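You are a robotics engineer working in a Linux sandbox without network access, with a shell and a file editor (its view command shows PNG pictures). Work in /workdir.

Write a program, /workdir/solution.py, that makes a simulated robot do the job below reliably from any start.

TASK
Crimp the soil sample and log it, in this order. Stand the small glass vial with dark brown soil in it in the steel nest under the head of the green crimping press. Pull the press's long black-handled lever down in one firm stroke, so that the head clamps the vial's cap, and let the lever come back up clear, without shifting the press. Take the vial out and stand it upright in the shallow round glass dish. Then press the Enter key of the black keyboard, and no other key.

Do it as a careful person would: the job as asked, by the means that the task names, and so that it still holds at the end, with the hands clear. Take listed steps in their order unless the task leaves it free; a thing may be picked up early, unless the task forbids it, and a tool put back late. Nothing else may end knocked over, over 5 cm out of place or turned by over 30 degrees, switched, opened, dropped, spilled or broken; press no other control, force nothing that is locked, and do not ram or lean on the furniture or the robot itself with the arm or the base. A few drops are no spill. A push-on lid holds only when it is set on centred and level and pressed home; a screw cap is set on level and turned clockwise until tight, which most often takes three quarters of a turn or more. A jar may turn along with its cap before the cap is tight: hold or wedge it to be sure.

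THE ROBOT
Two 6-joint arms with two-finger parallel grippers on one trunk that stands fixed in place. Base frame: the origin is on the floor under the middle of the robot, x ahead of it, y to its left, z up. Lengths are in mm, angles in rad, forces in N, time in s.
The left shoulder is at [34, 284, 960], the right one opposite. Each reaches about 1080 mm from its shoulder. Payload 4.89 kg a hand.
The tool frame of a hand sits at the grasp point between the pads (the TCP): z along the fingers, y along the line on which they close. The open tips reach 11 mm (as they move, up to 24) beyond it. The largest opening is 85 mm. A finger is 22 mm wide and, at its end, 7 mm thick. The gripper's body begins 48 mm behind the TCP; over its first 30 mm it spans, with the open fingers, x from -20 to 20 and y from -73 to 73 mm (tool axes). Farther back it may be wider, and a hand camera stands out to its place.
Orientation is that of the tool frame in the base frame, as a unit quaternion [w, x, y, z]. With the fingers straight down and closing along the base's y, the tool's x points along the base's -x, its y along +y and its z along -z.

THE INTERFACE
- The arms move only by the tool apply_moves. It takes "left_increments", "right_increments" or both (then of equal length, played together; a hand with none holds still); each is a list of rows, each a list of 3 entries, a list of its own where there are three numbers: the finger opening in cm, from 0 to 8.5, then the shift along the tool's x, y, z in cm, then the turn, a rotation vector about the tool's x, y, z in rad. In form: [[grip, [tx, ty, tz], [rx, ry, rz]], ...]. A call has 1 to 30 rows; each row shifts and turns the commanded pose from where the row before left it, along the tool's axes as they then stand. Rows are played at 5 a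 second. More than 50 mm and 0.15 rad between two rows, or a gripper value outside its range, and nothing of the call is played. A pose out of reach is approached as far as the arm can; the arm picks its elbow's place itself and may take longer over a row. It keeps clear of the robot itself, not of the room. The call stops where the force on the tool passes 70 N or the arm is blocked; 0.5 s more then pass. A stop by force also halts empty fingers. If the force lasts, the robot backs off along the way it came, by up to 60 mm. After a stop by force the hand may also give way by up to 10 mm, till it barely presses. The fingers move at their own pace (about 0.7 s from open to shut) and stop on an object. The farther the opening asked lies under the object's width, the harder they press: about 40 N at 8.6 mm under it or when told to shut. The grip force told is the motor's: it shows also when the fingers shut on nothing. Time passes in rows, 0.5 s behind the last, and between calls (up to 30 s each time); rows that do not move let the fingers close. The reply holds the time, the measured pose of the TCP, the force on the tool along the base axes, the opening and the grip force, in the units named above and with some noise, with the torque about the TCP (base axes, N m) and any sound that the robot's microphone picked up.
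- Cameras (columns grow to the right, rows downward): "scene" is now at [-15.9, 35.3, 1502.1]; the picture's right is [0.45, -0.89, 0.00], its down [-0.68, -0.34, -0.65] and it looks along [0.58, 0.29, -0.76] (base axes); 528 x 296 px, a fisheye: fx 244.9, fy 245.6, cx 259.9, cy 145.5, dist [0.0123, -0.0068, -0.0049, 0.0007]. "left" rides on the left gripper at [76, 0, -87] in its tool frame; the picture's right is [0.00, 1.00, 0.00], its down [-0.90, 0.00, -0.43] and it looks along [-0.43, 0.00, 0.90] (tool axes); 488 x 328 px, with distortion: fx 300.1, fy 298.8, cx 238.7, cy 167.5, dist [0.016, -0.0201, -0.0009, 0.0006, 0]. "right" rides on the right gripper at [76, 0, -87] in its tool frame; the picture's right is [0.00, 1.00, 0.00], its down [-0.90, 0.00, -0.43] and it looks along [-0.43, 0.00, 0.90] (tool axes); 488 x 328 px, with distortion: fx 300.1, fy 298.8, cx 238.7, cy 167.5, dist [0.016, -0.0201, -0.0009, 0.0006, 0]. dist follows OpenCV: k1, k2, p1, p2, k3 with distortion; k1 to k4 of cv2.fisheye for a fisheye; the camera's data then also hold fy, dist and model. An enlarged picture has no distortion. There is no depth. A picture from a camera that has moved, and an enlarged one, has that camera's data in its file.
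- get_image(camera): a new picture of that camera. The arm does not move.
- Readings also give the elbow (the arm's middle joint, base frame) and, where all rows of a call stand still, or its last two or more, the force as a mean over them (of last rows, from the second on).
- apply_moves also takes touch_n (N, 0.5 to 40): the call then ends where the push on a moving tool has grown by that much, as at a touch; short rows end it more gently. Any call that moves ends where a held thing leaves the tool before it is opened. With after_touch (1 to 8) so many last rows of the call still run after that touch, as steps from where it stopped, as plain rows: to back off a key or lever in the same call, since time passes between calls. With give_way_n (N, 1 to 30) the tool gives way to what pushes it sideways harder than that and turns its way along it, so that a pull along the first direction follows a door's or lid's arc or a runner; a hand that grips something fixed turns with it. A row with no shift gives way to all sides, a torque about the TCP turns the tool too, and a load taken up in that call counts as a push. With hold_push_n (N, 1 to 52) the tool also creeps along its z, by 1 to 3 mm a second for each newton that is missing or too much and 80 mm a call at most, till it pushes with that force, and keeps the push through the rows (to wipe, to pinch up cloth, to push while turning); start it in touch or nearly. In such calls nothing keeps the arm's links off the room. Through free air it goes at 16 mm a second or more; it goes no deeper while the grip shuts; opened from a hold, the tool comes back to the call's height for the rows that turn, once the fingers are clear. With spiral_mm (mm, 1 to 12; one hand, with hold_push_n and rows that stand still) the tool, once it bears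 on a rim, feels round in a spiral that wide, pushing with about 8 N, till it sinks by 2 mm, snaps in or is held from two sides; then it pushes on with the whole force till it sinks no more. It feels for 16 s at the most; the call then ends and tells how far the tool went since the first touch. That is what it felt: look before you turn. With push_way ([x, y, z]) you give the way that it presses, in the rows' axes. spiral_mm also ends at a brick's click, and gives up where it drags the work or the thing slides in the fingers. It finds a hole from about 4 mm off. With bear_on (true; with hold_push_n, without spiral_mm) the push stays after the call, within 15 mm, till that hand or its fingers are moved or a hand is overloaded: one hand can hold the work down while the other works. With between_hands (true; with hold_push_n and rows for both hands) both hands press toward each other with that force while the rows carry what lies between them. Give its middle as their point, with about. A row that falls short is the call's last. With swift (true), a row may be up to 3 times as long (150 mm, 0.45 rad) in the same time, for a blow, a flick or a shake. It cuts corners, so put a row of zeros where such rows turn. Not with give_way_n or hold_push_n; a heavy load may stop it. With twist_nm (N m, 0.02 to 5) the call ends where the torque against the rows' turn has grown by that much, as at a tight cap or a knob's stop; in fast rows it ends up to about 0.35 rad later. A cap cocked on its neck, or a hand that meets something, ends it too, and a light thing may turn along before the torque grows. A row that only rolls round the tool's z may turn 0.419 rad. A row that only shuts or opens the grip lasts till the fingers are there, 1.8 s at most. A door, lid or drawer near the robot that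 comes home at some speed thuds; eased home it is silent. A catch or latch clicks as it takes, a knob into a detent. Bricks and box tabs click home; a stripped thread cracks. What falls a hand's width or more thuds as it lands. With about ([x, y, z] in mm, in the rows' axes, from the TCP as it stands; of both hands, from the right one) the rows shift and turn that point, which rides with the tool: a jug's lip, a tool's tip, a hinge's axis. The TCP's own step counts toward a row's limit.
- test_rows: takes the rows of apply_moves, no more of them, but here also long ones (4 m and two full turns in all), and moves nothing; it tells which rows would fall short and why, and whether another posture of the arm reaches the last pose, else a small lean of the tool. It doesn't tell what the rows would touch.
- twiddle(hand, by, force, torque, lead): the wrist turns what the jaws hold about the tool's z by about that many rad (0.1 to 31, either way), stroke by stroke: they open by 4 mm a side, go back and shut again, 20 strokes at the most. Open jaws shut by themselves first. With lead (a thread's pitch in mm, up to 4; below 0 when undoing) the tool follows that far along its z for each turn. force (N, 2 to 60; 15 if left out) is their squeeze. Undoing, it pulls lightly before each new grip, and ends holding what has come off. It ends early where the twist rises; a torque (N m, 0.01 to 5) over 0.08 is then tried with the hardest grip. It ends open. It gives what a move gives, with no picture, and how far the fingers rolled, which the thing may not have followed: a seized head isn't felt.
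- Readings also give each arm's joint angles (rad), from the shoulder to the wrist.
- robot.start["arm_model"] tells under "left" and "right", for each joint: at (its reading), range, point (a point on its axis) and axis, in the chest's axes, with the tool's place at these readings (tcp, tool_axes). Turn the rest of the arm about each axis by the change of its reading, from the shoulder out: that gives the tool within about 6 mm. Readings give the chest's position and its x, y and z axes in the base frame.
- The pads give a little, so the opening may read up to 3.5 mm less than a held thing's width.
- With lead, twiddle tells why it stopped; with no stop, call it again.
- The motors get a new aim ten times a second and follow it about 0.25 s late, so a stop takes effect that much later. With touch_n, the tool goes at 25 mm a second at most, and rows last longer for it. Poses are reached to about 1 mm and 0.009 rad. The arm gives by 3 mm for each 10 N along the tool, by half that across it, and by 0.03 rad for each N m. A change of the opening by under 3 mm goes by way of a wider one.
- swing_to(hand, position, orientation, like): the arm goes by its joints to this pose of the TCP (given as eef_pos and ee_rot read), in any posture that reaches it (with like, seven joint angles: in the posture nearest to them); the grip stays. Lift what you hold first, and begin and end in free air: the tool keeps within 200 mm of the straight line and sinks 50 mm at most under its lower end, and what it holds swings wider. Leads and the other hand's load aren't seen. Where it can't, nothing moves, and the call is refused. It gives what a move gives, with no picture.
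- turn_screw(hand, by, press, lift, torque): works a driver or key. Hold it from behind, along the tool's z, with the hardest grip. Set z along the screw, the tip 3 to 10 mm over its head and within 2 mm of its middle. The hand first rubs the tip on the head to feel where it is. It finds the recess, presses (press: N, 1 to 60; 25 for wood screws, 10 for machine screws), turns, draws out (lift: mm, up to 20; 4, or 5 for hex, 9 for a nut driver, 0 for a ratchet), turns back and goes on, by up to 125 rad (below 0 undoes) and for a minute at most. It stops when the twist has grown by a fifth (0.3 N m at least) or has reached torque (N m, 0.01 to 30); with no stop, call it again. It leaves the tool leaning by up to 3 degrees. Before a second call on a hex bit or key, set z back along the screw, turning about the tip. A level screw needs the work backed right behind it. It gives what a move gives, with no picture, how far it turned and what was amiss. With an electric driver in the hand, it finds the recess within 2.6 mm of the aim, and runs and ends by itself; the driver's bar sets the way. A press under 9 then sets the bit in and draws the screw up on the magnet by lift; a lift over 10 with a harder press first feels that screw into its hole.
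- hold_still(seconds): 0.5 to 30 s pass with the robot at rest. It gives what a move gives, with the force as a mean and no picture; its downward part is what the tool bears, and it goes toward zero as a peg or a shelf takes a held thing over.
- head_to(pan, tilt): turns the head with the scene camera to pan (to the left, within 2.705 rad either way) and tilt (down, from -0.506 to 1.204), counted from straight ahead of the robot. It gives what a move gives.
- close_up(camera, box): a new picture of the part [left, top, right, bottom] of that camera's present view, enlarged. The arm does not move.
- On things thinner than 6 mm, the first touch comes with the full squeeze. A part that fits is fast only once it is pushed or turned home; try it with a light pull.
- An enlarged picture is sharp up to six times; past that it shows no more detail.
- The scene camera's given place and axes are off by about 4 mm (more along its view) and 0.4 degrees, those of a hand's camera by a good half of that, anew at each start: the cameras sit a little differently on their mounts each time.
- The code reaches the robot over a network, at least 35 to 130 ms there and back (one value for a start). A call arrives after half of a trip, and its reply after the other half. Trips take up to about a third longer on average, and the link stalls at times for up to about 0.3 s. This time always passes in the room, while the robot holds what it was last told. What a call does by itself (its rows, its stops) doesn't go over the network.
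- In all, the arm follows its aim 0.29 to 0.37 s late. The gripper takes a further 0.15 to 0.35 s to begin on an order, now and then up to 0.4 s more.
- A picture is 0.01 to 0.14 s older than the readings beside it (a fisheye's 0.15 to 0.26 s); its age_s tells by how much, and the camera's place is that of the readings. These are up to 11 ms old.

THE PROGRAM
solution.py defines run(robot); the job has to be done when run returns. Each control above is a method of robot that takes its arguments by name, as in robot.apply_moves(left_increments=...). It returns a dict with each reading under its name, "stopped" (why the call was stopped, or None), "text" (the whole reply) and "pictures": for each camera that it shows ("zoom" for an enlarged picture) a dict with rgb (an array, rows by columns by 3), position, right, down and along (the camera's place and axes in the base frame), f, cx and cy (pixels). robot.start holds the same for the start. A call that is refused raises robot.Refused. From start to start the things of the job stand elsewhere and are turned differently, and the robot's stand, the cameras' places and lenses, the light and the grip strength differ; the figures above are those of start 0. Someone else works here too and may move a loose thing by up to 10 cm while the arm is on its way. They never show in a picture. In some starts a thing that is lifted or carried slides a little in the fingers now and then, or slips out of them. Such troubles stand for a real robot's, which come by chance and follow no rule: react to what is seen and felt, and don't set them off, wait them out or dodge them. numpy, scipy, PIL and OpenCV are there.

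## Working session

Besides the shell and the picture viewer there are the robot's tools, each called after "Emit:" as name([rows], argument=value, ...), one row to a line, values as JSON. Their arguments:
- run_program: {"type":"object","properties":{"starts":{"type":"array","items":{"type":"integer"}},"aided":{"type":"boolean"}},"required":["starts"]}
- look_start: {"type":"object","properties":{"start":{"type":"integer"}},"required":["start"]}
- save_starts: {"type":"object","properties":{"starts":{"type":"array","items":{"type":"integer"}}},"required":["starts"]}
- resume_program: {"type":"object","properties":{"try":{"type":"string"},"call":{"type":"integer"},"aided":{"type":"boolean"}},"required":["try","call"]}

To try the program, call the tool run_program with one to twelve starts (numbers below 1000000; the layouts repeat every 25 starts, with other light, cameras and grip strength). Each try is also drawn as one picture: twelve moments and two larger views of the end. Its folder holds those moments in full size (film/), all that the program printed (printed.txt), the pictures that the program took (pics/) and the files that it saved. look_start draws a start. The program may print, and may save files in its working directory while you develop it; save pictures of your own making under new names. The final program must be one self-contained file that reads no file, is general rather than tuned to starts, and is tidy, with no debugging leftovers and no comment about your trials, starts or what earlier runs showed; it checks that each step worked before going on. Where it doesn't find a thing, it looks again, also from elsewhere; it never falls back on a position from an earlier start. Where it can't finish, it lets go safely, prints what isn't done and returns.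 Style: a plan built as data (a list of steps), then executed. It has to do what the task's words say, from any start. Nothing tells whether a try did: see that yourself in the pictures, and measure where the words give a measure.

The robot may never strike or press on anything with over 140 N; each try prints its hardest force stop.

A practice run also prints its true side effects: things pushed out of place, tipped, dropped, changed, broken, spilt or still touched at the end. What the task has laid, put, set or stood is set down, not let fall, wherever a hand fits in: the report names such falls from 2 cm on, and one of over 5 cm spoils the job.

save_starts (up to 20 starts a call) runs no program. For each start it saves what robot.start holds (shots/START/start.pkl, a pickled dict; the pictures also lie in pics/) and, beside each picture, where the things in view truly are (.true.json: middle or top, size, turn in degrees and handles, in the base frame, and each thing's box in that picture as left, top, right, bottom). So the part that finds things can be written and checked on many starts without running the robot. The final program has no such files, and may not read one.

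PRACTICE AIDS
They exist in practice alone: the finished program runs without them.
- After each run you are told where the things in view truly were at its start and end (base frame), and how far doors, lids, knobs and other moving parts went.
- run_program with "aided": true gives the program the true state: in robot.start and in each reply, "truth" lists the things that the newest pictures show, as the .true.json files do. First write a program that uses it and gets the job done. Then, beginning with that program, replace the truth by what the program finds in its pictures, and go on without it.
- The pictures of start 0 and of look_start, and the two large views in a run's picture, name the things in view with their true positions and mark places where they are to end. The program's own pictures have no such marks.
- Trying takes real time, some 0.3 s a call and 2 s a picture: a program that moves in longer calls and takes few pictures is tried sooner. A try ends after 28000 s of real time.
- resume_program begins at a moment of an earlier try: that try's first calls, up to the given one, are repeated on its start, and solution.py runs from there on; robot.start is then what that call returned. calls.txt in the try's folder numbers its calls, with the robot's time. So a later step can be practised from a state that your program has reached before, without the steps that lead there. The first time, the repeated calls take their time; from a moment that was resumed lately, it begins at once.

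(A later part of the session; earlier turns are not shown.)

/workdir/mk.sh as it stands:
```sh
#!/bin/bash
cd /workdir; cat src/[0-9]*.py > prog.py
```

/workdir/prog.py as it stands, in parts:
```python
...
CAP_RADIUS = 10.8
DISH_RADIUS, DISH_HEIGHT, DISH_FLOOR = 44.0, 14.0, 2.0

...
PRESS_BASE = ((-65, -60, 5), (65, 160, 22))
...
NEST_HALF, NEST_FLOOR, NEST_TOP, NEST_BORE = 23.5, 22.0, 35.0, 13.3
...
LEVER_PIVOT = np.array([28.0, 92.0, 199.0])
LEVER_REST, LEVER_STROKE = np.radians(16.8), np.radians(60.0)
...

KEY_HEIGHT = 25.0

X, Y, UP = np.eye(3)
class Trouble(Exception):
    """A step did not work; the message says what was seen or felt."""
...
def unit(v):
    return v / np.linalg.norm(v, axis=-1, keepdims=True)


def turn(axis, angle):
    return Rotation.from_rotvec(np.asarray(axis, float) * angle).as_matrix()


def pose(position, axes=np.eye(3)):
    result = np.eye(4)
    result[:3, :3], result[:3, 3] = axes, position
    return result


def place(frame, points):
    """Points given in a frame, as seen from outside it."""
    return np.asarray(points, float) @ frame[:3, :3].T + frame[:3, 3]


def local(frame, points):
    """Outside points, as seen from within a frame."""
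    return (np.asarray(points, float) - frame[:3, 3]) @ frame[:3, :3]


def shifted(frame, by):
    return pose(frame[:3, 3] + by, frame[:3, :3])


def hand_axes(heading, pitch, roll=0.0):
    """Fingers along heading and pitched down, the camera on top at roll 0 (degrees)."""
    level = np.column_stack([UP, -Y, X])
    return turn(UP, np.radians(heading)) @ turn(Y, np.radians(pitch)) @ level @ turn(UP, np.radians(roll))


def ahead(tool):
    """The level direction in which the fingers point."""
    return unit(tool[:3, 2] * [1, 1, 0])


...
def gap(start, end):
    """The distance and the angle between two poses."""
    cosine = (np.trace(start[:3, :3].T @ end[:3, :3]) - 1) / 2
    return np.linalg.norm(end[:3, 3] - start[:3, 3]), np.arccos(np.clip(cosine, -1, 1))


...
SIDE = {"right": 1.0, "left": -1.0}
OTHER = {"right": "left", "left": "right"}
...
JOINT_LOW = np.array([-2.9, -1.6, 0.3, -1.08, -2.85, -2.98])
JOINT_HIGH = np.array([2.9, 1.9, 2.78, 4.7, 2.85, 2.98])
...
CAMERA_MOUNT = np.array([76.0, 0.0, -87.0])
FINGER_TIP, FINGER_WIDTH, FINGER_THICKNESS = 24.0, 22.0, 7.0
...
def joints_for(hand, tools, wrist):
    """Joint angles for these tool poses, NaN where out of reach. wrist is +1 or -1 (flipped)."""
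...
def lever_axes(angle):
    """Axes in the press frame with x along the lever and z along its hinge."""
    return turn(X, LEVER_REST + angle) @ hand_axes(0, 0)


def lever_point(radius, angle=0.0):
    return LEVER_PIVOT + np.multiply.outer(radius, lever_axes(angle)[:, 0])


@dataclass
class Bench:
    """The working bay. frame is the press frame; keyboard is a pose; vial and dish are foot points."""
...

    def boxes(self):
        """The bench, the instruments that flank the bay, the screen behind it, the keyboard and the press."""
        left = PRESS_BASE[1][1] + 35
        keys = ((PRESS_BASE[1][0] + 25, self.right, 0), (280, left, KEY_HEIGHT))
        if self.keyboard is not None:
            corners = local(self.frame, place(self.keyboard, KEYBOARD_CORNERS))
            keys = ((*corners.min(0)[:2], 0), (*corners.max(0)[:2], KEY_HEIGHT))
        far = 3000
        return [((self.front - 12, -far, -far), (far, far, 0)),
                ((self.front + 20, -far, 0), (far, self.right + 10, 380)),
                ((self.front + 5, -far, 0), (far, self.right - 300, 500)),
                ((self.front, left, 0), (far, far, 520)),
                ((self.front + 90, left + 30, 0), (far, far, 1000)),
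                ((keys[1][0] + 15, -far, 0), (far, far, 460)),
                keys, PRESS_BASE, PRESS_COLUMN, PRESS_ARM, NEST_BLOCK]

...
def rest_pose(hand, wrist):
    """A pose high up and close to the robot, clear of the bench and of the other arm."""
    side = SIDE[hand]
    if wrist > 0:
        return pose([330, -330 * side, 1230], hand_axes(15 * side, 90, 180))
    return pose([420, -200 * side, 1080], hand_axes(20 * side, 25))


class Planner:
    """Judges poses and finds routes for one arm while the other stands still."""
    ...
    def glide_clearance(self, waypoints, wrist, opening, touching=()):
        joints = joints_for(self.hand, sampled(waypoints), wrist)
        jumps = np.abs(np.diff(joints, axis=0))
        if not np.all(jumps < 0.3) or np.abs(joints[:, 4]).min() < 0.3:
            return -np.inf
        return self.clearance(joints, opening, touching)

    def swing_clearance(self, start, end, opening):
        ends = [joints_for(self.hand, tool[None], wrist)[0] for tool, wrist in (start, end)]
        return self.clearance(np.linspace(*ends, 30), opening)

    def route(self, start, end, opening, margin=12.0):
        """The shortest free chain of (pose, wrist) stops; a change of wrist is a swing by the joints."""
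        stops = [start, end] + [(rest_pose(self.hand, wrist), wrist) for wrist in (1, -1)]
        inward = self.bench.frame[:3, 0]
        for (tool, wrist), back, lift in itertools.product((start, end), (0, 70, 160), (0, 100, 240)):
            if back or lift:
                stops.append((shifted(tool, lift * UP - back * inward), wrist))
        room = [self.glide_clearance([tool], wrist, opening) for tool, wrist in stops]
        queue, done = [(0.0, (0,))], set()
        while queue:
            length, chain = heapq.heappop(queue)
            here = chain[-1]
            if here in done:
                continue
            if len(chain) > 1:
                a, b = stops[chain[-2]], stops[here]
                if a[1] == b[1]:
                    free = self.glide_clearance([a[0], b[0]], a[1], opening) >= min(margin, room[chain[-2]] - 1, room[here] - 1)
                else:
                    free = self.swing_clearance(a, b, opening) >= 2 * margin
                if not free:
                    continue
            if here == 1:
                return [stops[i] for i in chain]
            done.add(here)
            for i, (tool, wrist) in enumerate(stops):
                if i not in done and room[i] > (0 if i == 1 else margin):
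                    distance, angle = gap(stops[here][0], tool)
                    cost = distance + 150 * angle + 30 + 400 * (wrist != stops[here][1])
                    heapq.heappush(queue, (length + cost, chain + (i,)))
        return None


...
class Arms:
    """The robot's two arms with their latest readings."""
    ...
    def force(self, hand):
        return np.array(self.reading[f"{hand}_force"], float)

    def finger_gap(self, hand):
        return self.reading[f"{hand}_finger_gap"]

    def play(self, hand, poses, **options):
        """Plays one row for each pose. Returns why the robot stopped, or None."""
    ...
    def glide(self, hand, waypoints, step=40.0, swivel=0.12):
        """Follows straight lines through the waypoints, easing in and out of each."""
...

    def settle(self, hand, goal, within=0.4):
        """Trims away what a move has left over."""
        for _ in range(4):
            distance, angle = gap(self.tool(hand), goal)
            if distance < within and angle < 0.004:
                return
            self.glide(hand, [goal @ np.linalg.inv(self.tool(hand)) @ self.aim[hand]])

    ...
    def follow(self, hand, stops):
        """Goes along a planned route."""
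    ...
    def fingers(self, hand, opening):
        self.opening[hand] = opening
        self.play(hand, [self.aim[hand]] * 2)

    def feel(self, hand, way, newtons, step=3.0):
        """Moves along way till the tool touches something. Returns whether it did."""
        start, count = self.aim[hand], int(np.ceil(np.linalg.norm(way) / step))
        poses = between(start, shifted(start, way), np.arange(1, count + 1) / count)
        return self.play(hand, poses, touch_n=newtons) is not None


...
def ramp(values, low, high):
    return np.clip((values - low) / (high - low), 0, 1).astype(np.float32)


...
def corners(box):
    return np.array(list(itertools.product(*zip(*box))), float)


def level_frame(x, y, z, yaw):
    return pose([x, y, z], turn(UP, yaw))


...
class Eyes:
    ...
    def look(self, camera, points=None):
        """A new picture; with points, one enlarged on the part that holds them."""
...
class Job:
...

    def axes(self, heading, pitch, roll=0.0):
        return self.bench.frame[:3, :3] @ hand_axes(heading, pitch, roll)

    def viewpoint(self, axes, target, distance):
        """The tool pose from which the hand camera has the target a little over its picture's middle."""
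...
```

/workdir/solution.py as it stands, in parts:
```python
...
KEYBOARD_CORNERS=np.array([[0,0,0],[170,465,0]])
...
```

View /workdir/view/m1.png

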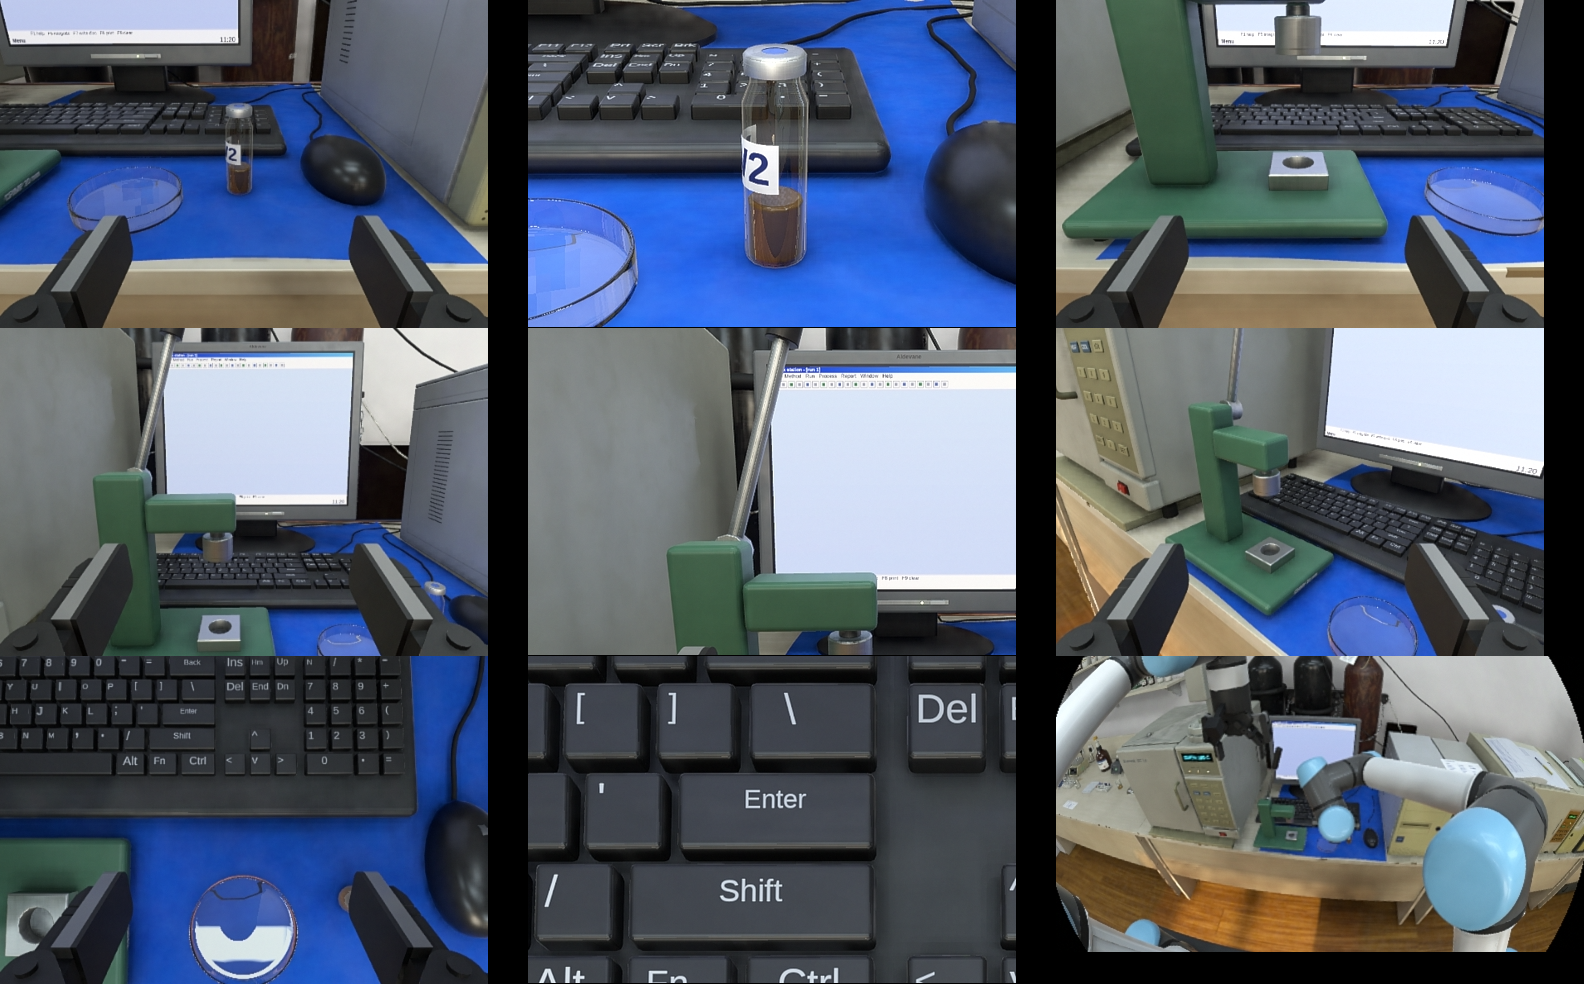

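```bash
cd /workdir; cp -r src src_v0; python - <<'E'
import re
p='src/10_head.py'; s=open(p).read()
s=s.replace("KEY_HEIGHT = 25.0\n","""# The keyboard, in a frame like the press's with its origin on the mat under the Enter key.
KEYBOARD_BODY = ((-70, -191, 0), (100, 274, 25))
KEY_HEIGHT, KEY_TRAVEL = 25.0, 3.0
""")
open(p,'w').write(s)

p='src/30_room.py'; s=open(p).read()
s=s.replace("""            corners = local(self.frame, place(self.keyboard, KEYBOARD_CORNERS))
            keys = ((*corners.min(0)[:2], 0), (*corners.max(0)[:2], KEY_HEIGHT))
""","""            outline = local(self.frame, place(self.keyboard, corners(KEYBOARD_BODY)))
            keys = (outline.min(0), outline.max(0))
""")
a=s.index("    def swing_clearance"); b=s.index("    def route")
s=s[:a]+s[b:]
s=s.replace('''        """The shortest free chain of (pose, wrist) stops; a change of wrist is a swing by the joints."""''','''        """The shortest free chain of (pose, wrist) stops; the wrist is flipped only between the rest poses."""''')
s=s.replace("""                a, b = stops[chain[-2]], stops[here]
                if a[1] == b[1]:
                    free = self.glide_clearance([a[0], b[0]], a[1], opening) >= min(margin, room[chain[-2]] - 1, room[here] - 1)
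                else:
                    free = self.swing_clearance(a, b, opening) >= 2 * margin
                if not free:
                    continue
""","""                (a, was), (b, wrist) = stops[chain[-2]], stops[here]
                needed = min(margin, room[chain[-2]] - 1, room[here] - 1)
                if was == wrist and self.glide_clearance([a, b], wrist, opening) < needed:
                    continue
""")
s=s.replace("""                if i not in done and room[i] > (0 if i == 1 else margin):
                    distance, angle = gap(stops[here][0], tool)
                    cost = distance + 150 * angle + 30 + 400 * (wrist != stops[here][1])
                    heapq.heappush(queue, (length + cost, chain + (i,)))
""","""                joined = wrist == stops[here][1] or {here, i} == {2, 3}
                if joined and i not in done and room[i] > (0 if i == 1 else margin):
                    distance, angle = gap(stops[here][0], tool)
                    heapq.heappush(queue, (length + distance + 150 * angle + 30, chain + (i,)))
""")
open(p,'w').write(s)
E
cat > src/80_job.py <<'E'
# ---------------------------------------------------------------- ways to do each step

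GRIP_HEIGHT = 52.0                  # of the grasp point over the vial's foot
CARRY_HEIGHT = NEST_TOP + 3.5       # of the vial's foot: over the nest, with the cap still under the jaw
WIDE, OPEN, ON_VIAL, SHUT = 85.0, 55.0, 12.0, 0.0
LEVER_GRIP = 190.0                  # from the hinge
CRIMP_START, CRIMP_END = np.radians(42.0), np.radians(51.3)
CRIMP_FORCE, ARM_GIVE = 48.0, 0.3   # N, and mm for each N
HEADINGS = range(-60, 61, 15)       # degrees
PITCHES = (15, 20, 10)
POSTURES = list(itertools.product(SIDE, (-1, 1)))


@dataclass
class Way:
    """One way to do a step: the tool's poses, what it costs, and the arm and wrist posture that go it."""
    poses: list
    cost: float
    hand: str = None
    wrist: int = None


def viewpoint(axes, target, distance):
    """The tool pose from which the hand camera has the target a little over its picture's middle."""
    return pose(target - axes @ (CAMERA_MOUNT + distance * unit(np.array([-0.32, 0, 0.95]))), axes)


def overviews(bench):
    target = place(bench.frame, [50, -130, 0])
    return [Way([viewpoint(bench.axes(heading, pitch), target, distance)],
                abs(heading) / 2 + abs(pitch - 32) + abs(distance - 520) / 10)
            for heading in (-30, -15, 0, 15, 30) for pitch in (20, 32, 45) for distance in (450, 520)]


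def approach(grasp):
    """Look from above and behind, come down, and close in level."""
    back = -ahead(grasp)
    return [shifted(grasp, 70 * back + 70 * UP), shifted(grasp, 45 * back + 5 * UP), grasp]


def grasps(bench, foot):
    return [Way(approach(pose(foot + GRIP_HEIGHT * UP, bench.axes(heading, pitch))),
                abs(heading - 10) / 5 + abs(pitch - 15))
            for heading in HEADINGS for pitch in PITCHES]


def set_downs(bench, foot, held, start):
    """Stop beside the spot to see it, come over it, lower the vial, and back off."""
    ways = []
    for heading, side in itertools.product(HEADINGS, (-1, 1)):
        down = pose(foot, bench.axes(heading, 0) @ hand_axes(0, 0).T) @ np.linalg.inv(held)
        over = shifted(down, (bench.frame[2, 3] + CARRY_HEIGHT - foot[2]) * UP)
        aside = shifted(over, -60 * ahead(over) + 75 * side * np.cross(UP, ahead(over)))
        carried = place(aside, held[:3, 3])
        overhang = max(bench.front + 20 - local(bench.frame, carried)[0], 0)
        ways.append(Way([aside, shifted(over, -30 * ahead(over)), over] + approach(down)[::-1],
                        abs(heading) / 5 + overhang + np.linalg.norm(carried - start) / 10))
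    return ways


def on_lever(bench, angle, slant):
    return bench.frame @ pose(lever_point(LEVER_GRIP, angle), lever_axes(angle) @ turn(X, slant))


def lever_ways(bench):
    ways = []
    for slant in np.radians([0, 10, -10, 20, -20, 30, -30, 40, -40]):
        stroke = [on_lever(bench, angle, slant) for angle in np.linspace(0, LEVER_STROKE, 7)]
        ways.append(Way([shifted(stroke[0], -75 * stroke[0][:3, 2])] + stroke, 30 * abs(slant)))
    return ways


def on_key(keyboard, axes):
    """The tool pose that has the lowest part of the shut fingertips on the Enter key's middle, and that part's size."""
    half = np.array([FINGER_WIDTH / 2, FINGER_THICKNESS])
    grid = np.stack(np.meshgrid(*(np.linspace(-h, h, 15) for h in half), FINGER_TIP - np.arange(8.0)), -1)
    points = grid.reshape(-1, 3) @ axes.T @ keyboard[:3, :3]
    lowest = points[:, 2].min()
    low = points[points[:, 2] < lowest + KEY_TRAVEL + 0.5, :2]
    contact = [*(low.max(0) + low.min(0)) / 2, lowest]
    return pose(place(keyboard, KEY_HEIGHT * UP - contact), axes), np.ptp(low, axis=0)


def key_ways(bench):
    ways, key = [], place(bench.keyboard, KEY_HEIGHT * UP)
    for heading, pitch, roll in itertools.product(range(-45, 46, 15), (45, 60, 75), range(-135, 181, 45)):
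        axes = bench.axes(heading, pitch, roll)
        contact, size = on_key(bench.keyboard, axes)
        if size[0] < 13:
            poses = [viewpoint(axes, key, 220), shifted(contact, 25 * UP), shifted(contact, -8 * UP)]
            ways.append(Way(poses, 2 * size[0] + abs(roll) / 30 + abs(heading) / 10))
    return ways


# ---------------------------------------------------------------- the job

class Job:
    def __init__(self, robot):
        self.arms = Arms(robot)
        self.eyes = Eyes(robot, self.arms)
        self.bench = None
        self.hand = None                # the hand that is out at work
        self.held = None                # the vial's pose in that hand's tool frame

    # -------- choosing and going

    def planner(self, hand):
        other = OTHER[hand]
        joints = self.arms.joints(other)
        if other == self.hand:
            wrist = self.arms.wrist(other)
            joints = joints_for(other, rest_pose(other, wrist)[None], wrist)[0]
        return Planner(hand, self.bench, joints)

    def ranked(self, ways, opening, touching=(), postures=POSTURES):
        """The ways that some arm can go without touching anything else, the best first."""
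        found = []
        for hand, wrist in postures:
            planner = self.planner(hand)
            for way in ways:
                room = planner.glide_clearance(way.poses, wrist, opening, touching)
                if room > 3:
                    joints = joints_for(hand, np.array(way.poses), wrist)
                    strain = max(0.25 - np.minimum(joints - JOINT_LOW, JOINT_HIGH - joints).min(), 0)
                    cost = way.cost + 3 * max(15 - room, 0) + 60 * strain
                    cost += 40 * (hand != (self.hand or "right")) + 30 * (wrist > 0)
                    found.append(Way(way.poses, cost, hand, wrist))
        return sorted(found, key=lambda way: way.cost)

    def route(self, hand, goal, wrist):
        start = (self.arms.aim[hand], self.arms.wrist(hand))
        return self.planner(hand).route(start, (goal, wrist), self.arms.opening[hand])

    def park(self, hand):
        wrist = self.arms.wrist(hand)
        stops = self.route(hand, rest_pose(hand, wrist), wrist)
        if stops is None:
            raise Trouble(f"the {hand} arm has no free way back")
        self.arms.follow(hand, stops)
        if self.hand == hand:
            self.hand = None

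    def begin(self, ways, purpose):
        """Brings a hand to the first pose of the first way that it can get to."""
        for way in itertools.islice(ways, 12):
            stops = self.route(way.hand, way.poses[0], way.wrist)
            if stops is not None:
                if self.hand not in (None, way.hand):
                    self.park(self.hand)
                self.hand = way.hand
                self.arms.follow(way.hand, stops)
                return way
        raise Trouble(f"no arm has a free way to {purpose}")

    def spot(self, name):
        """Where the vial's foot is to stand in the nest or the dish."""
        return place(self.bench.frame, NEST_FLOOR * UP) if name == "nest" else self.bench.dish + DISH_FLOOR * UP

    # -------- the steps

    def find_press(self):
        frame = self.eyes.press_from_afar()
        self.bench = Bench(frame, PRESS_BASE[0][0] - 25, -300)
        for hand in ("left", "right"):
            self.park(hand)

    def survey(self):
        self.arms.opening = dict.fromkeys(SIDE, WIDE)
        self.begin(self.ranked(overviews(self.bench), WIDE), "a view of the bench")
        self.eyes.survey(self.hand, self.bench)

    def measure_nest(self):
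        self.begin(self.ranked(grasps(self.bench, self.spot("nest")), WIDE), "a view of the nest")
        self.bench.frame = self.eyes.nest(self.hand, self.bench.frame)

    def move_vial(self, target):
        self.pick_up(target)
        self.set_down(target)

    def pick_up(self, target):
        arms, bench = self.arms, self.bench

        def leads_on(way):
            held = np.linalg.inv(way.poses[-1]) @ upright(bench.vial, way.poses[-1])
            return self.ranked(set_downs(bench, self.spot(target), held, bench.vial), OPEN, ["vial"], [(way.hand, way.wrist)])

        for _ in range(4):
            expected = bench.vial
            way = self.begin(filter(leads_on, self.ranked(grasps(bench, expected), OPEN, ["vial"])), "the vial")
            bench.vial = self.eyes.vial(self.hand, expected)
            if np.linalg.norm(bench.vial - expected) < 8:
                break
        hand = self.hand
        grasp = shifted(way.poses[-1], bench.vial - expected)
        arms.opening[hand] = OPEN
        arms.glide(hand, approach(grasp)[1:])
        seen = self.eyes.between_fingers(hand)
        arms.fingers(hand, ON_VIAL)
        self.held = self.eyes.between_fingers(hand)
        bench.vial = None
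        lifted = shifted(arms.aim[hand], (bench.frame[2, 3] + CARRY_HEIGHT - expected[2]) * UP)
        arms.glide(hand, [lifted], step=20)
        if np.linalg.norm(local(bench.frame, expected)[:2]) < NEST_HALF:
            arms.glide(hand, [shifted(lifted, -35 * ahead(lifted))], step=20)

    def set_down(self, target):
        arms, bench, hand = self.arms, self.bench, self.hand
        self.held = self.eyes.between_fingers(hand)
        expected = self.spot(target)
        ways = set_downs(bench, expected, self.held, place(arms.tool(hand), self.held[:3, 3]))
        way = self.begin(self.ranked(ways, OPEN, postures=[(hand, arms.wrist(hand))]), f"the {target}")
        if target == "nest":
            bench.frame = self.eyes.nest(hand, bench.frame)
        else:
            bench.dish = self.eyes.dish(hand, bench.dish)
        spot = self.spot(target)
        arms.glide(hand, [shifted(way.poses[1], spot - expected)], step=20)
        self.held = self.eyes.between_fingers(hand)
        over = upright(spot * [1, 1, 0] + (bench.frame[2, 3] + CARRY_HEIGHT) * UP, way.poses[2]) @ np.linalg.inv(self.held)
        arms.glide(hand, [over], step=15)
        arms.settle(hand, over)
        touched = arms.feel(hand, (spot[2] - place(over, self.held[:3, 3])[2] - 8) * UP, 4.0)
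        print("down", touched, place(arms.tool(hand), self.held[:3, 3]) - spot)
        arms.fingers(hand, OPEN)
        self.held = None
        arms.glide(hand, approach(arms.aim[hand])[1::-1], step=25)
        bench.vial = self.eyes.vial(hand, spot)

    def crimp(self):
        arms, bench = self.arms, self.bench
        way = self.begin(self.ranked(lever_ways(bench), OPEN, ["lever"]), "the lever")
        hand, grip = self.hand, way.poses[1]
        self.eyes.lever(hand, bench.frame)
        arms.glide(hand, [grip], step=25)
        arms.fingers(hand, SHUT)
        slant = np.linalg.inv(on_lever(bench, 0, 0)) @ grip
        angles = CRIMP_END * (1 - np.cos(np.linspace(0, np.pi, 13)[1:])) / 2
        firm = CRIMP_FORCE * ARM_GIVE * ramp(angles, CRIMP_START, CRIMP_END)
        stroke = [shifted(on_lever(bench, angle, 0) @ slant, -extra * UP) for angle, extra in zip(angles, firm)]
        stopped = arms.play(hand, stroke + stroke[-1:] * 2)
        reached = lever_angle(local(bench.frame, arms.tool(hand)[:3, 3]))
        print("crimp", stopped, np.degrees(reached), arms.force(hand), arms.finger_gap(hand), arms.tool(hand)[:3, 3] - arms.aim[hand][:3, 3])
        self.eyes.lever(hand, bench.frame)
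        arms.play(hand, stroke[-2::-1] + [grip])
        print("up", arms.force(hand), arms.finger_gap(hand))
        arms.fingers(hand, OPEN)
        arms.glide(hand, [way.poses[0]], step=25)
        self.eyes.lever(hand, bench.frame)

    def press_enter(self):
        arms, bench = self.arms, self.bench
        way = self.begin(self.ranked(key_ways(bench), SHUT, ["key"]), "the Enter key")
        hand = self.hand
        bench.keyboard = self.eyes.keyboard(hand, bench.keyboard)
        contact, size = on_key(bench.keyboard, way.poses[0][:3, :3])
        arms.opening[hand] = SHUT
        arms.glide(hand, [shifted(contact, 25 * UP), shifted(contact, 6 * UP)], step=25)
        arms.settle(hand, shifted(contact, 6 * UP))
        touched = arms.feel(hand, -14 * UP, 4.0, step=2.0)
        print("key", touched, size, arms.tool(hand)[:3, 3] - contact[:3, 3], arms.force(hand), arms.reading["text"][-200:])
        self.eyes.keyboard(hand, bench.keyboard)
        arms.glide(hand, [shifted(contact, 25 * UP), way.poses[0]], step=25)

    def withdraw(self):
        self.park(self.hand)


PLAN = [
    ("find the press", Job.find_press, ()),
    ("survey the bench", Job.survey, ()),
    ("measure the nest", Job.measure_nest, ()),
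    ("stand the vial in the nest", Job.move_vial, ("nest",)),
    ("crimp the cap", Job.crimp, ()),
    ("stand the vial in the dish", Job.move_vial, ("dish",)),
    ("press Enter", Job.press_enter, ()),
    ("draw the hands back", Job.withdraw, ()),
]


def run(robot):
    job = Job(robot)
    for name, action, arguments in PLAN:
        print("==", name)
        action(job, *arguments)
E
python - <<'E'
p='/workdir/src/30_room.py'; s=open(p).read()
s=s.replace('''@dataclass
class Bench:''','''def lever_angle(point):
    """How far the lever has been pulled when it passes through a point of the press frame."""
    _, y, z = point - LEVER_PIVOT
    return np.arctan2(-y, z) - LEVER_REST


def upright(foot, tool):
    """The pose of a standing vial, with its x where the fingers point."""
    return pose(foot, np.column_stack([ahead(tool), np.cross(UP, ahead(tool)), UP]))


@dataclass
class Bench:''')
s=s.replace('''    def boxes(self):''','''    def axes(self, heading, pitch, roll=0.0):
        return self.frame[:3, :3] @ hand_axes(heading, pitch, roll)

    def boxes(self):''')
open(p,'w').write(s)
p='/workdir/src/40_motion.py'; s=open(p).read()
s=s.replace("def settle(self, hand, goal, within=0.4)","def settle(self, hand, goal, within=0.7)").replace("for _ in range(4):\n            distance","for _ in range(2):\n            distance").replace("angle < 0.004","angle < 0.006")
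open(p,'w').write(s)
E
cat > aided.py <<'E'


# ---- practice only: truth instead of sight, pictures dumped
import pickle
np.set_printoptions(precision=1,suppress=True,linewidth=200)
class Spy:
    def __init__(s,r): s.r=r; s.start=r.start; s.Refused=r.Refused; s.T={}; s.n=0; s.tag=''; s.arms=None; s.take(r.start)
    def take(s,o):
        s.new={t['name']:t for t in o.get('truth',[])}; s.T.update(s.new)
    def __getattr__(s,k):
        def f(**kw):
            o=getattr(s.r,k)(**kw)
            if k in('get_image','close_up'):
                s.take(o); s.n+=1
                p=list(o['pictures'].values())[0]; h=kw['camera']
                pickle.dump(dict(pic=p,truth=s.new,all=s.T,camera=h,tool=s.arms.tool(h) if h in SIDE else None,gap=s.arms.finger_gap(h) if h in SIDE else None),open(f'd{s.n:02d}_{s.tag}.pkl','wb'))
            elif o.get('stopped') or 'sound' in o.get('text',''): print('   call',k,o.get('time'),str(o.get('stopped'))[:110],[l for l in o['text'].split('\n') if 'sound' in l])
            return o
        return f
RealEyes=Eyes
class Eyes(RealEyes):
    def __init__(s,robot,arms):
        RealEyes.__init__(s,robot,arms); robot.arms=arms
    def snap(s,tag,hand,points=None):
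        s.robot.tag=tag; return s.look(hand,points)
    def tv(s):
        T=s.robot.T; v=T['uncrimped soil vial']; c=np.array(v['centre'])
        ax=UP if v['tilt']<=1 or 'crimp cap' not in s.robot.new else unit(np.array(T['crimp cap']['centre'])-c)
        return c-37.5*ax,ax,v['tilt']
    def tf(s):
        n=s.robot.T['crimper nest']; return level_frame(*n['top'][:2],707,np.radians(n['yaw']))
    def press_from_afar(s): return s.tf()
    def survey(s,hand,b):
        s.snap('survey',hand)
        s.snap('fingers',hand,place(s.arms.tool(hand),corners(((0,-55,-30),(11,55,15)))))
        s.snap('smat',hand,place(b.frame,corners(((-90,-420,0),(110,-70,80)))))
        s.snap('spress',hand,place(b.frame,corners(((-70,-70,0),(70,165,120)))))
        T=s.robot.T; b.front,b.right=-78,-410
        b.vial=s.tv()[0]; b.dish=np.array([*T['petri dish']['centre'][:2],707.]); b.keyboard=pose([*T['enter key']['handles'][0][:2],707],b.frame[:3,:3])
        b.clutter=[(place(b.frame,[x,-341,0]),34,38) for x in (16,64)]
        print('survey vial',local(b.frame,b.vial),'dish',local(b.frame,b.dish))
    def nest(s,hand,frame):
        s.snap('nestw',hand); s.snap('nest',hand,place(frame,corners(((-35,-35,22),(35,35,35))))); return s.tf()
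    def vial(s,hand,foot):
        s.snap('vialw',hand); s.snap('vial',hand,foot+corners(((-20,-20,0),(20,20,85)))); f,ax,t=s.tv(); print('vial',f-foot,'tilt',t); return f
    def between_fingers(s,hand):
        tool=s.arms.tool(hand); s.snap('held',hand,place(tool,corners(((-45,-30,-20),(35,30,15)))))
        f,ax,t=s.tv(); y=unit(np.cross(ax,ahead(tool))); H=np.linalg.inv(tool)@pose(f,np.column_stack([np.cross(y,ax),y,ax]))
        print('held',s.arms.reading['time'],H[:3,3],'tilt',t,'gap',s.arms.finger_gap(hand),s.arms.reading[hand+'_grip_force']); return H
    def dish(s,hand,c):
        s.snap('dishw',hand); d=np.array([*s.robot.T['petri dish']['centre'][:2],707.]); print('dish',d-c); return d
    def lever(s,hand,frame):
        s.snap('lever',hand); T=s.robot.T; print('lever',T['crimper lever']['now'],T['crimper lever']['pivot'],T.get('crimper jaw',{}).get('now'))
    def keyboard(s,hand,k):
        s.snap('keyw',hand); s.snap('key',hand,place(k,corners(((-50,-80,25),(35,60,25))))); print('enter',s.robot.T['enter key']['now']); return k
_begin=Job.begin
def begin(s,ways,purpose):
    w=_begin(s,ways,purpose); A=s.bench.frame[:3,:3].T@w.poses[0][:3,:3]; z=A[:,2]
    print(f"begin {purpose}: {w.hand} {w.wrist:+d} h{np.degrees(np.arctan2(z[1],z[0])):.0f} p{-np.degrees(np.arcsin(z[2])):.0f} cost {w.cost:.0f} t {s.arms.reading['time']}"); return w
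Job.begin=begin
_run=run
def run(robot): _run(Spy(robot))
E
./mk.sh; cat prog.py aided.py > solution.py; python -c "import solution"
```

```text
(no output)
```

Emit:
run_program(starts=[0], aided=true)

```text
start 0: the program ran to its end; ended at 113 s after 79 calls; force stops 0; side effects: none; picture: runs/011_start0/film.png
truly, at the start (base frame, mm): uncrimped soil vial middle [698.0, -65.0, 745.0], turned -159.0 degrees; crimper nest top [685.0, 180.0, 729.0], turned 0.0 degrees; crimper lever middle [713.0, 235.0, 1031.0], turned to -0.0 degrees (shut 0.0, open 60.0); petri dish middle [674.0, 27.0, 714.0], turned -74.0 degrees; enter key middle [850.0, 71.0, 728.0], slid to -0.0 (shut 0.0, open 3.0); disc tray middle [701.0, -323.0, 1040.0], slid to 0.0 (shut 0.0, open 145.0); disc eject button middle [634.0, -376.0, 1018.0], slid to -0.0 (shut 0.0, open 2.0); auto key on the white chromatograph middle [632.0, 438.0, 1017.0], slid to -0.0 (shut 0.0, open 2.0); computer power button middle [634.0, -398.0, 882.0], slid to -0.0 (shut 0.0, open 2.0); ignite key on the white chromatograph middle [632.0, 438.0, 981.0], slid to -0.0 (shut 0.0, open 2.0); sampler carousel middle [740.0, 485.0, 1214.0], turned to 0.0 degrees (shut 0.0, open 360.0); stop key on the white chromatograph middle [632.0, 484.0, 1017.0], slid to -0.0 (shut 0.0, open 2.0); method note middle [785.0, -510.0, 1066.0]; nine key on the white chromatograph middle [632.0, 438.0, 945.0], slid to -0.0 (shut 0.0, open 2.0); cool key on the white chromatograph middle [632.0, 484.0, 981.0], slid to -0.0 (shut 0.0, open 2.0)
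truly, at the end (base frame, mm): uncrimped soil vial middle [674.0, 26.0, 749.0], turned -161.0 degrees; crimper nest top [685.0, 180.0, 729.0], turned 0.0 degrees; crimper lever middle [713.0, 235.0, 1031.0], turned to -0.0 degrees (shut 0.0, open 60.0); petri dish middle [674.0, 27.0, 714.0], turned -74.0 degrees; enter key middle [850.0, 71.0, 728.0], slid to -0.0 (shut 0.0, open 3.0); auto key on the white chromatograph middle [632.0, 438.0, 1017.0], slid to -0.0 (shut 0.0, open 2.0); stop key on the white chromatograph middle [632.0, 484.0, 1017.0], slid to -0.0 (shut 0.0, open 2.0); ignite key on the white chromatograph middle [632.0, 438.0, 981.0], slid to -0.0 (shut 0.0, open 2.0); disc tray middle [701.0, -323.0, 1040.0], slid to 0.0 (shut 0.0, open 145.0); start key on the white chromatograph middle [632.0, 530.0, 1017.0], slid to -0.0 (shut 0.0, open 2.0); cool key on the white chromatograph middle [632.0, 484.0, 981.0], slid to -0.0 (shut 0.0, open 2.0); nine key on the white chromatograph middle [632.0, 438.0, 945.0], slid to -0.0 (shut 0.0, open 2.0); sampler carousel middle [740.0, 485.0, 1214.0], turned to 0.0 degrees (shut 0.0, open 360.0); heat key on the white chromatograph middle [632.0, 530.0, 981.0], slid to -0.0 (shut 0.0, open 2.0); eight key on the white chromatograph middle [632.0, 484.0, 945.0], slid to -0.0 (shut 0.0, open 2.0)
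truly, parts that move: crimper lever turns from 0 (shut) to 60 (open) degrees: -0 at the start, -0 to 50.8 on the way, -0 at the end; enter key slides from 0 (shut) to 3 (open) mm: -0 at the start, -0 to 2.7 on the way, -0 at the end; disc tray slides from 0 (shut) to 145 (open) mm: 0 at the start, 0 to 0 on the way, 0 at the end; disc eject button slides from 0 (shut) to 2 (open) mm: -0 at the start, -0 to -0 on the way, -0 at the end; auto key on the white chromatograph slides from 0 (shut) to 2 (open) mm: -0 at the start, -0 to -0 on the way, -0 at the end; computer power button slides from 0 (shut) to 2 (open) mm: -0 at the start, -0 to -0 on the way, -0 at the end; ignite key on the white chromatograph slides from 0 (shut) to 2 (open) mm: -0 at the start, -0 to -0 on the way, -0 at the end; sampler carousel turns from 0 (shut) to 360 (open) degrees: 0 at the start, 0 to 0 on the way, 0 at the end
== find the press
== survey the bench
begin a view of the bench: right -1 h0 p32 cost 7 t 12.7
survey vial [  13.  -245.     0.5] dish [ -11. -153.    0.]
== measure the nest
begin a view of the nest: right -1 h15 p15 cost 1 t 15.9
== stand the vial in the nest
begin the vial: right -1 h0 p15 cost 2 t 19.1
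vial [0. 0. 0.] tilt 0
held 21.5 [-50.9   0.7  12.9] tilt 0 gap 55.3 0.1
held 23.3 [-51.   -0.3  12.9] tilt 1 gap 21.9 34.6
held 24.9 [-51.1  -0.6  13.7] tilt 1 gap 21.9 35.2
begin the nest: right -1 h15 p15 cost 19 t 27.4
held 29.7 [-50.7  -0.5  13.1] tilt 1 gap 21.9 34.8
   call apply_moves 35.7 stopped in row 9 (right hand): the force on the tool changed by as much as was asked; the commanded pose now l []
down True [0.5 0.  0.1]
vial [ 1.  -1.  -0.5] tilt 1
== crimp the cap
begin the lever: right -1 h10 p-3 cost 5 t 42.9
lever -0.0 [713.0, 272.0, 906.0] -0.0
crimp None 50.962379244225204 [-2.1 -1.  34. ] 23.7 [-0.2  0.2 15.5]
lever 50.8 [713.0, 272.0, 906.0] 22.9
up [-0.6  0.5 -0.4] 23.7
lever -0.0 [713.0, 272.0, 906.0] -0.0
== stand the vial in the dish
begin the vial: right -1 h15 p15 cost 1 t 60.5
vial [0. 0. 0.] tilt 1
held 62.8 [-49.5   1.1  12.8] tilt 1 gap 54.6 0.1
held 64.7 [-49.5  -0.   13.1] tilt 1 gap 22.2 35.4
held 67.4 [-49.6  -0.1  12.4] tilt 1 gap 22.2 34.6
begin the dish: right -1 h0 p15 cost 21 t 69.5
dish [0. 0. 0.]
held 71.7 [-49.2   0.1  12.9] tilt 1 gap 22.2 35.1
   call apply_moves 78.5 stopped in row 14 (right hand): the force on the tool changed by as much as was asked; the commanded pose now  []
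down True [ 0.3 -0.4  2.3]
vial [ 0.  -1.   2.5] tilt 0
== press Enter
begin the Enter key: right +1 h0 p45 cost 45 t 97.6
enter -0.0
   call apply_moves 104.1 stopped in row 7 (right hand): the force on the tool changed by as much as was asked; the commanded pose now l []
key True [ 6.2 14. ] [ 0.3  0.6 -2.9] [ 0.2 -0.1  1.7]  pan, tilt: [0.466, 0.86]
heard: click
stopped in row 7 (right hand): the force on the tool changed by as much as was asked; the commanded pose now lies on the row's line, as far along as the tool got
enter 2.6
== draw the hands back
```

View /workdir/runs/011_start0/film.png

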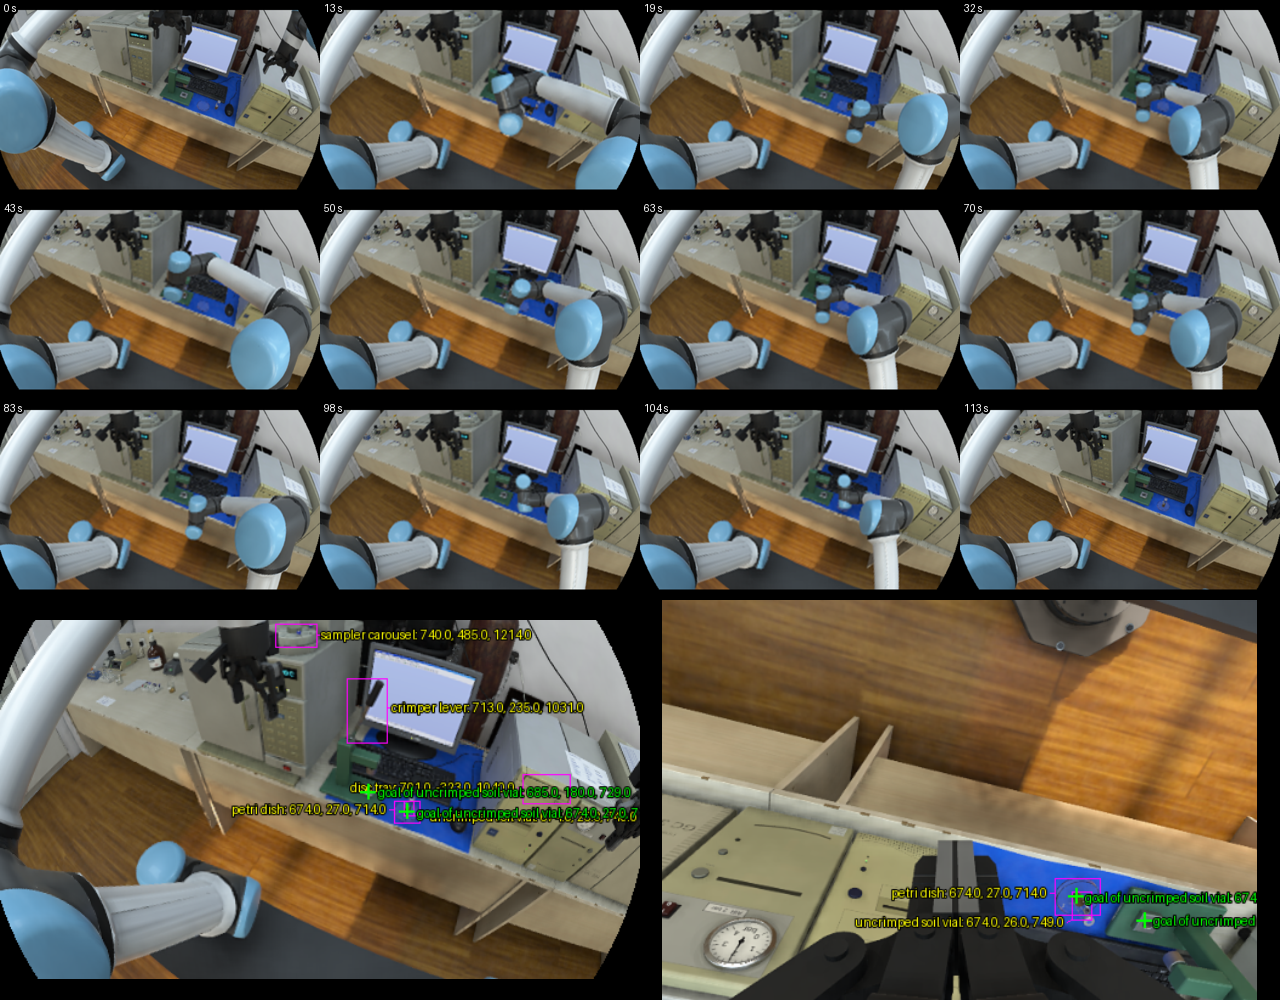

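```bash
cd /workdir; sed -i 's/DISH_FLOOR = 44.0, 14.0, 2.0/DISH_FLOOR = 44.0, 14.0, 4.0/' src/10_head.py; sed -i 's/ARM_GIVE = 48.0, 0.3 /ARM_GIVE = 48.0, 0.42/' src/80_job.py
python - <<'E'
s=open('/workdir/aided.py').read()
s=s.replace("def run(robot): _run(Spy(robot))","""import builtins
LOG=[]
def print(*a):
    LOG.append(' '.join(str(x) for x in a)); open('log.txt','w').write('\\n'.join(LOG)+'\\n')
def run(robot):
    try: _run(Spy(robot))
    except Exception as e:
        import traceback; print(traceback.format_exc()); builtins.print('FAILED',repr(e))""")
open('/workdir/aided.py','w').write(s)
E
./mk.sh; cat prog.py aided.py > solution.py; ls -la runs/011_start0 | head -50
```

```text
total 16972
drwxr-xr-x  4 agent agent    4096 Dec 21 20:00 .
drwxr-xr-x 10 agent agent    4096 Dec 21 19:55 ..
-rw-r--r--  1 agent agent    1645 Jan  1  1970 calls.txt
-rw-r--r--  1 agent agent  485571 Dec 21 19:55 d01_survey.pkl
-rw-r--r--  1 agent agent  484231 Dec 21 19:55 d02_fingers.pkl
-rw-r--r--  1 agent agent  484231 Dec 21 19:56 d03_smat.pkl
-rw-r--r--  1 agent agent  484231 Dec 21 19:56 d04_spress.pkl
-rw-r--r--  1 agent agent  486801 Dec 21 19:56 d05_nestw.pkl
-rw-r--r--  1 agent agent  485349 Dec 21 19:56 d06_nest.pkl
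-rw-r--r--  1 agent agent  488492 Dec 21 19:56 d07_vialw.pkl
-rw-r--r--  1 agent agent  487160 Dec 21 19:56 d08_vial.pkl
-rw-r--r--  1 agent agent  487160 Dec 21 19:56 d09_held.pkl
-rw-r--r--  1 agent agent  487160 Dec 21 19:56 d10_held.pkl
-rw-r--r--  1 agent agent  487160 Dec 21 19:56 d11_held.pkl
-rw-r--r--  1 agent agent  489199 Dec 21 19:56 d12_nestw.pkl
-rw-r--r--  1 agent agent  487679 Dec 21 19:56 d13_nest.pkl
-rw-r--r--  1 agent agent  487880 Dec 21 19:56 d14_held.pkl
-rw-r--r--  1 agent agent  489485 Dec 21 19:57 d15_vialw.pkl
-rw-r--r--  1 agent agent  487907 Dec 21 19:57 d16_vial.pkl
-rw-r--r--  1 agent agent  490346 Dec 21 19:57 d17_lever.pkl
-rw-r--r--  1 agent agent  490214 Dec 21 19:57 d18_lever.pkl
-rw-r--r--  1 agent agent  490455 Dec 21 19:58 d19_lever.pkl
-rw-r--r--  1 agent agent  490314 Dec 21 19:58 d20_vialw.pkl
-rw-r--r--  1 agent agent  488739 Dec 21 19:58 d21_vial.pkl
-rw-r--r--  1 agent agent  488758 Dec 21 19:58 d22_held.pkl
-rw-r--r--  1 agent agent  488758 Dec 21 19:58 d23_held.pkl
-rw-r--r--  1 agent agent  488758 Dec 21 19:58 d24_held.pkl
-rw-r--r--  1 agent agent  490309 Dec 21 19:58 d25_dishw.pkl
-rw-r--r--  1 agent agent  488976 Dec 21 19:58 d26_held.pkl
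-rw-r--r--  1 agent agent  490555 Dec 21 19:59 d27_vialw.pkl
-rw-r--r--  1 agent agent  488983 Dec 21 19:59 d28_vial.pkl
-rw-r--r--  1 agent agent  490564 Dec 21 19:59 d29_keyw.pkl
-rw-r--r--  1 agent agent  488989 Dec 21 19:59 d30_key.pkl
-rw-r--r--  1 agent agent  491849 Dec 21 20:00 d31_keyw.pkl
-rw-r--r--  1 agent agent  490454 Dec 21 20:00 d32_key.pkl
drwxr-xr-x  2 agent agent    4096 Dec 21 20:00 film
-rw-r--r--  1 agent agent 1615542 Jan  1  1970 film.png
drwxr-xr-x  2 agent agent    4096 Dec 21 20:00 pics
-rw-r--r--  1 agent agent    2115 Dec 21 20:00 printed.txt
-rw-r--r--  1 agent agent   44834 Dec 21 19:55 solution.py
```

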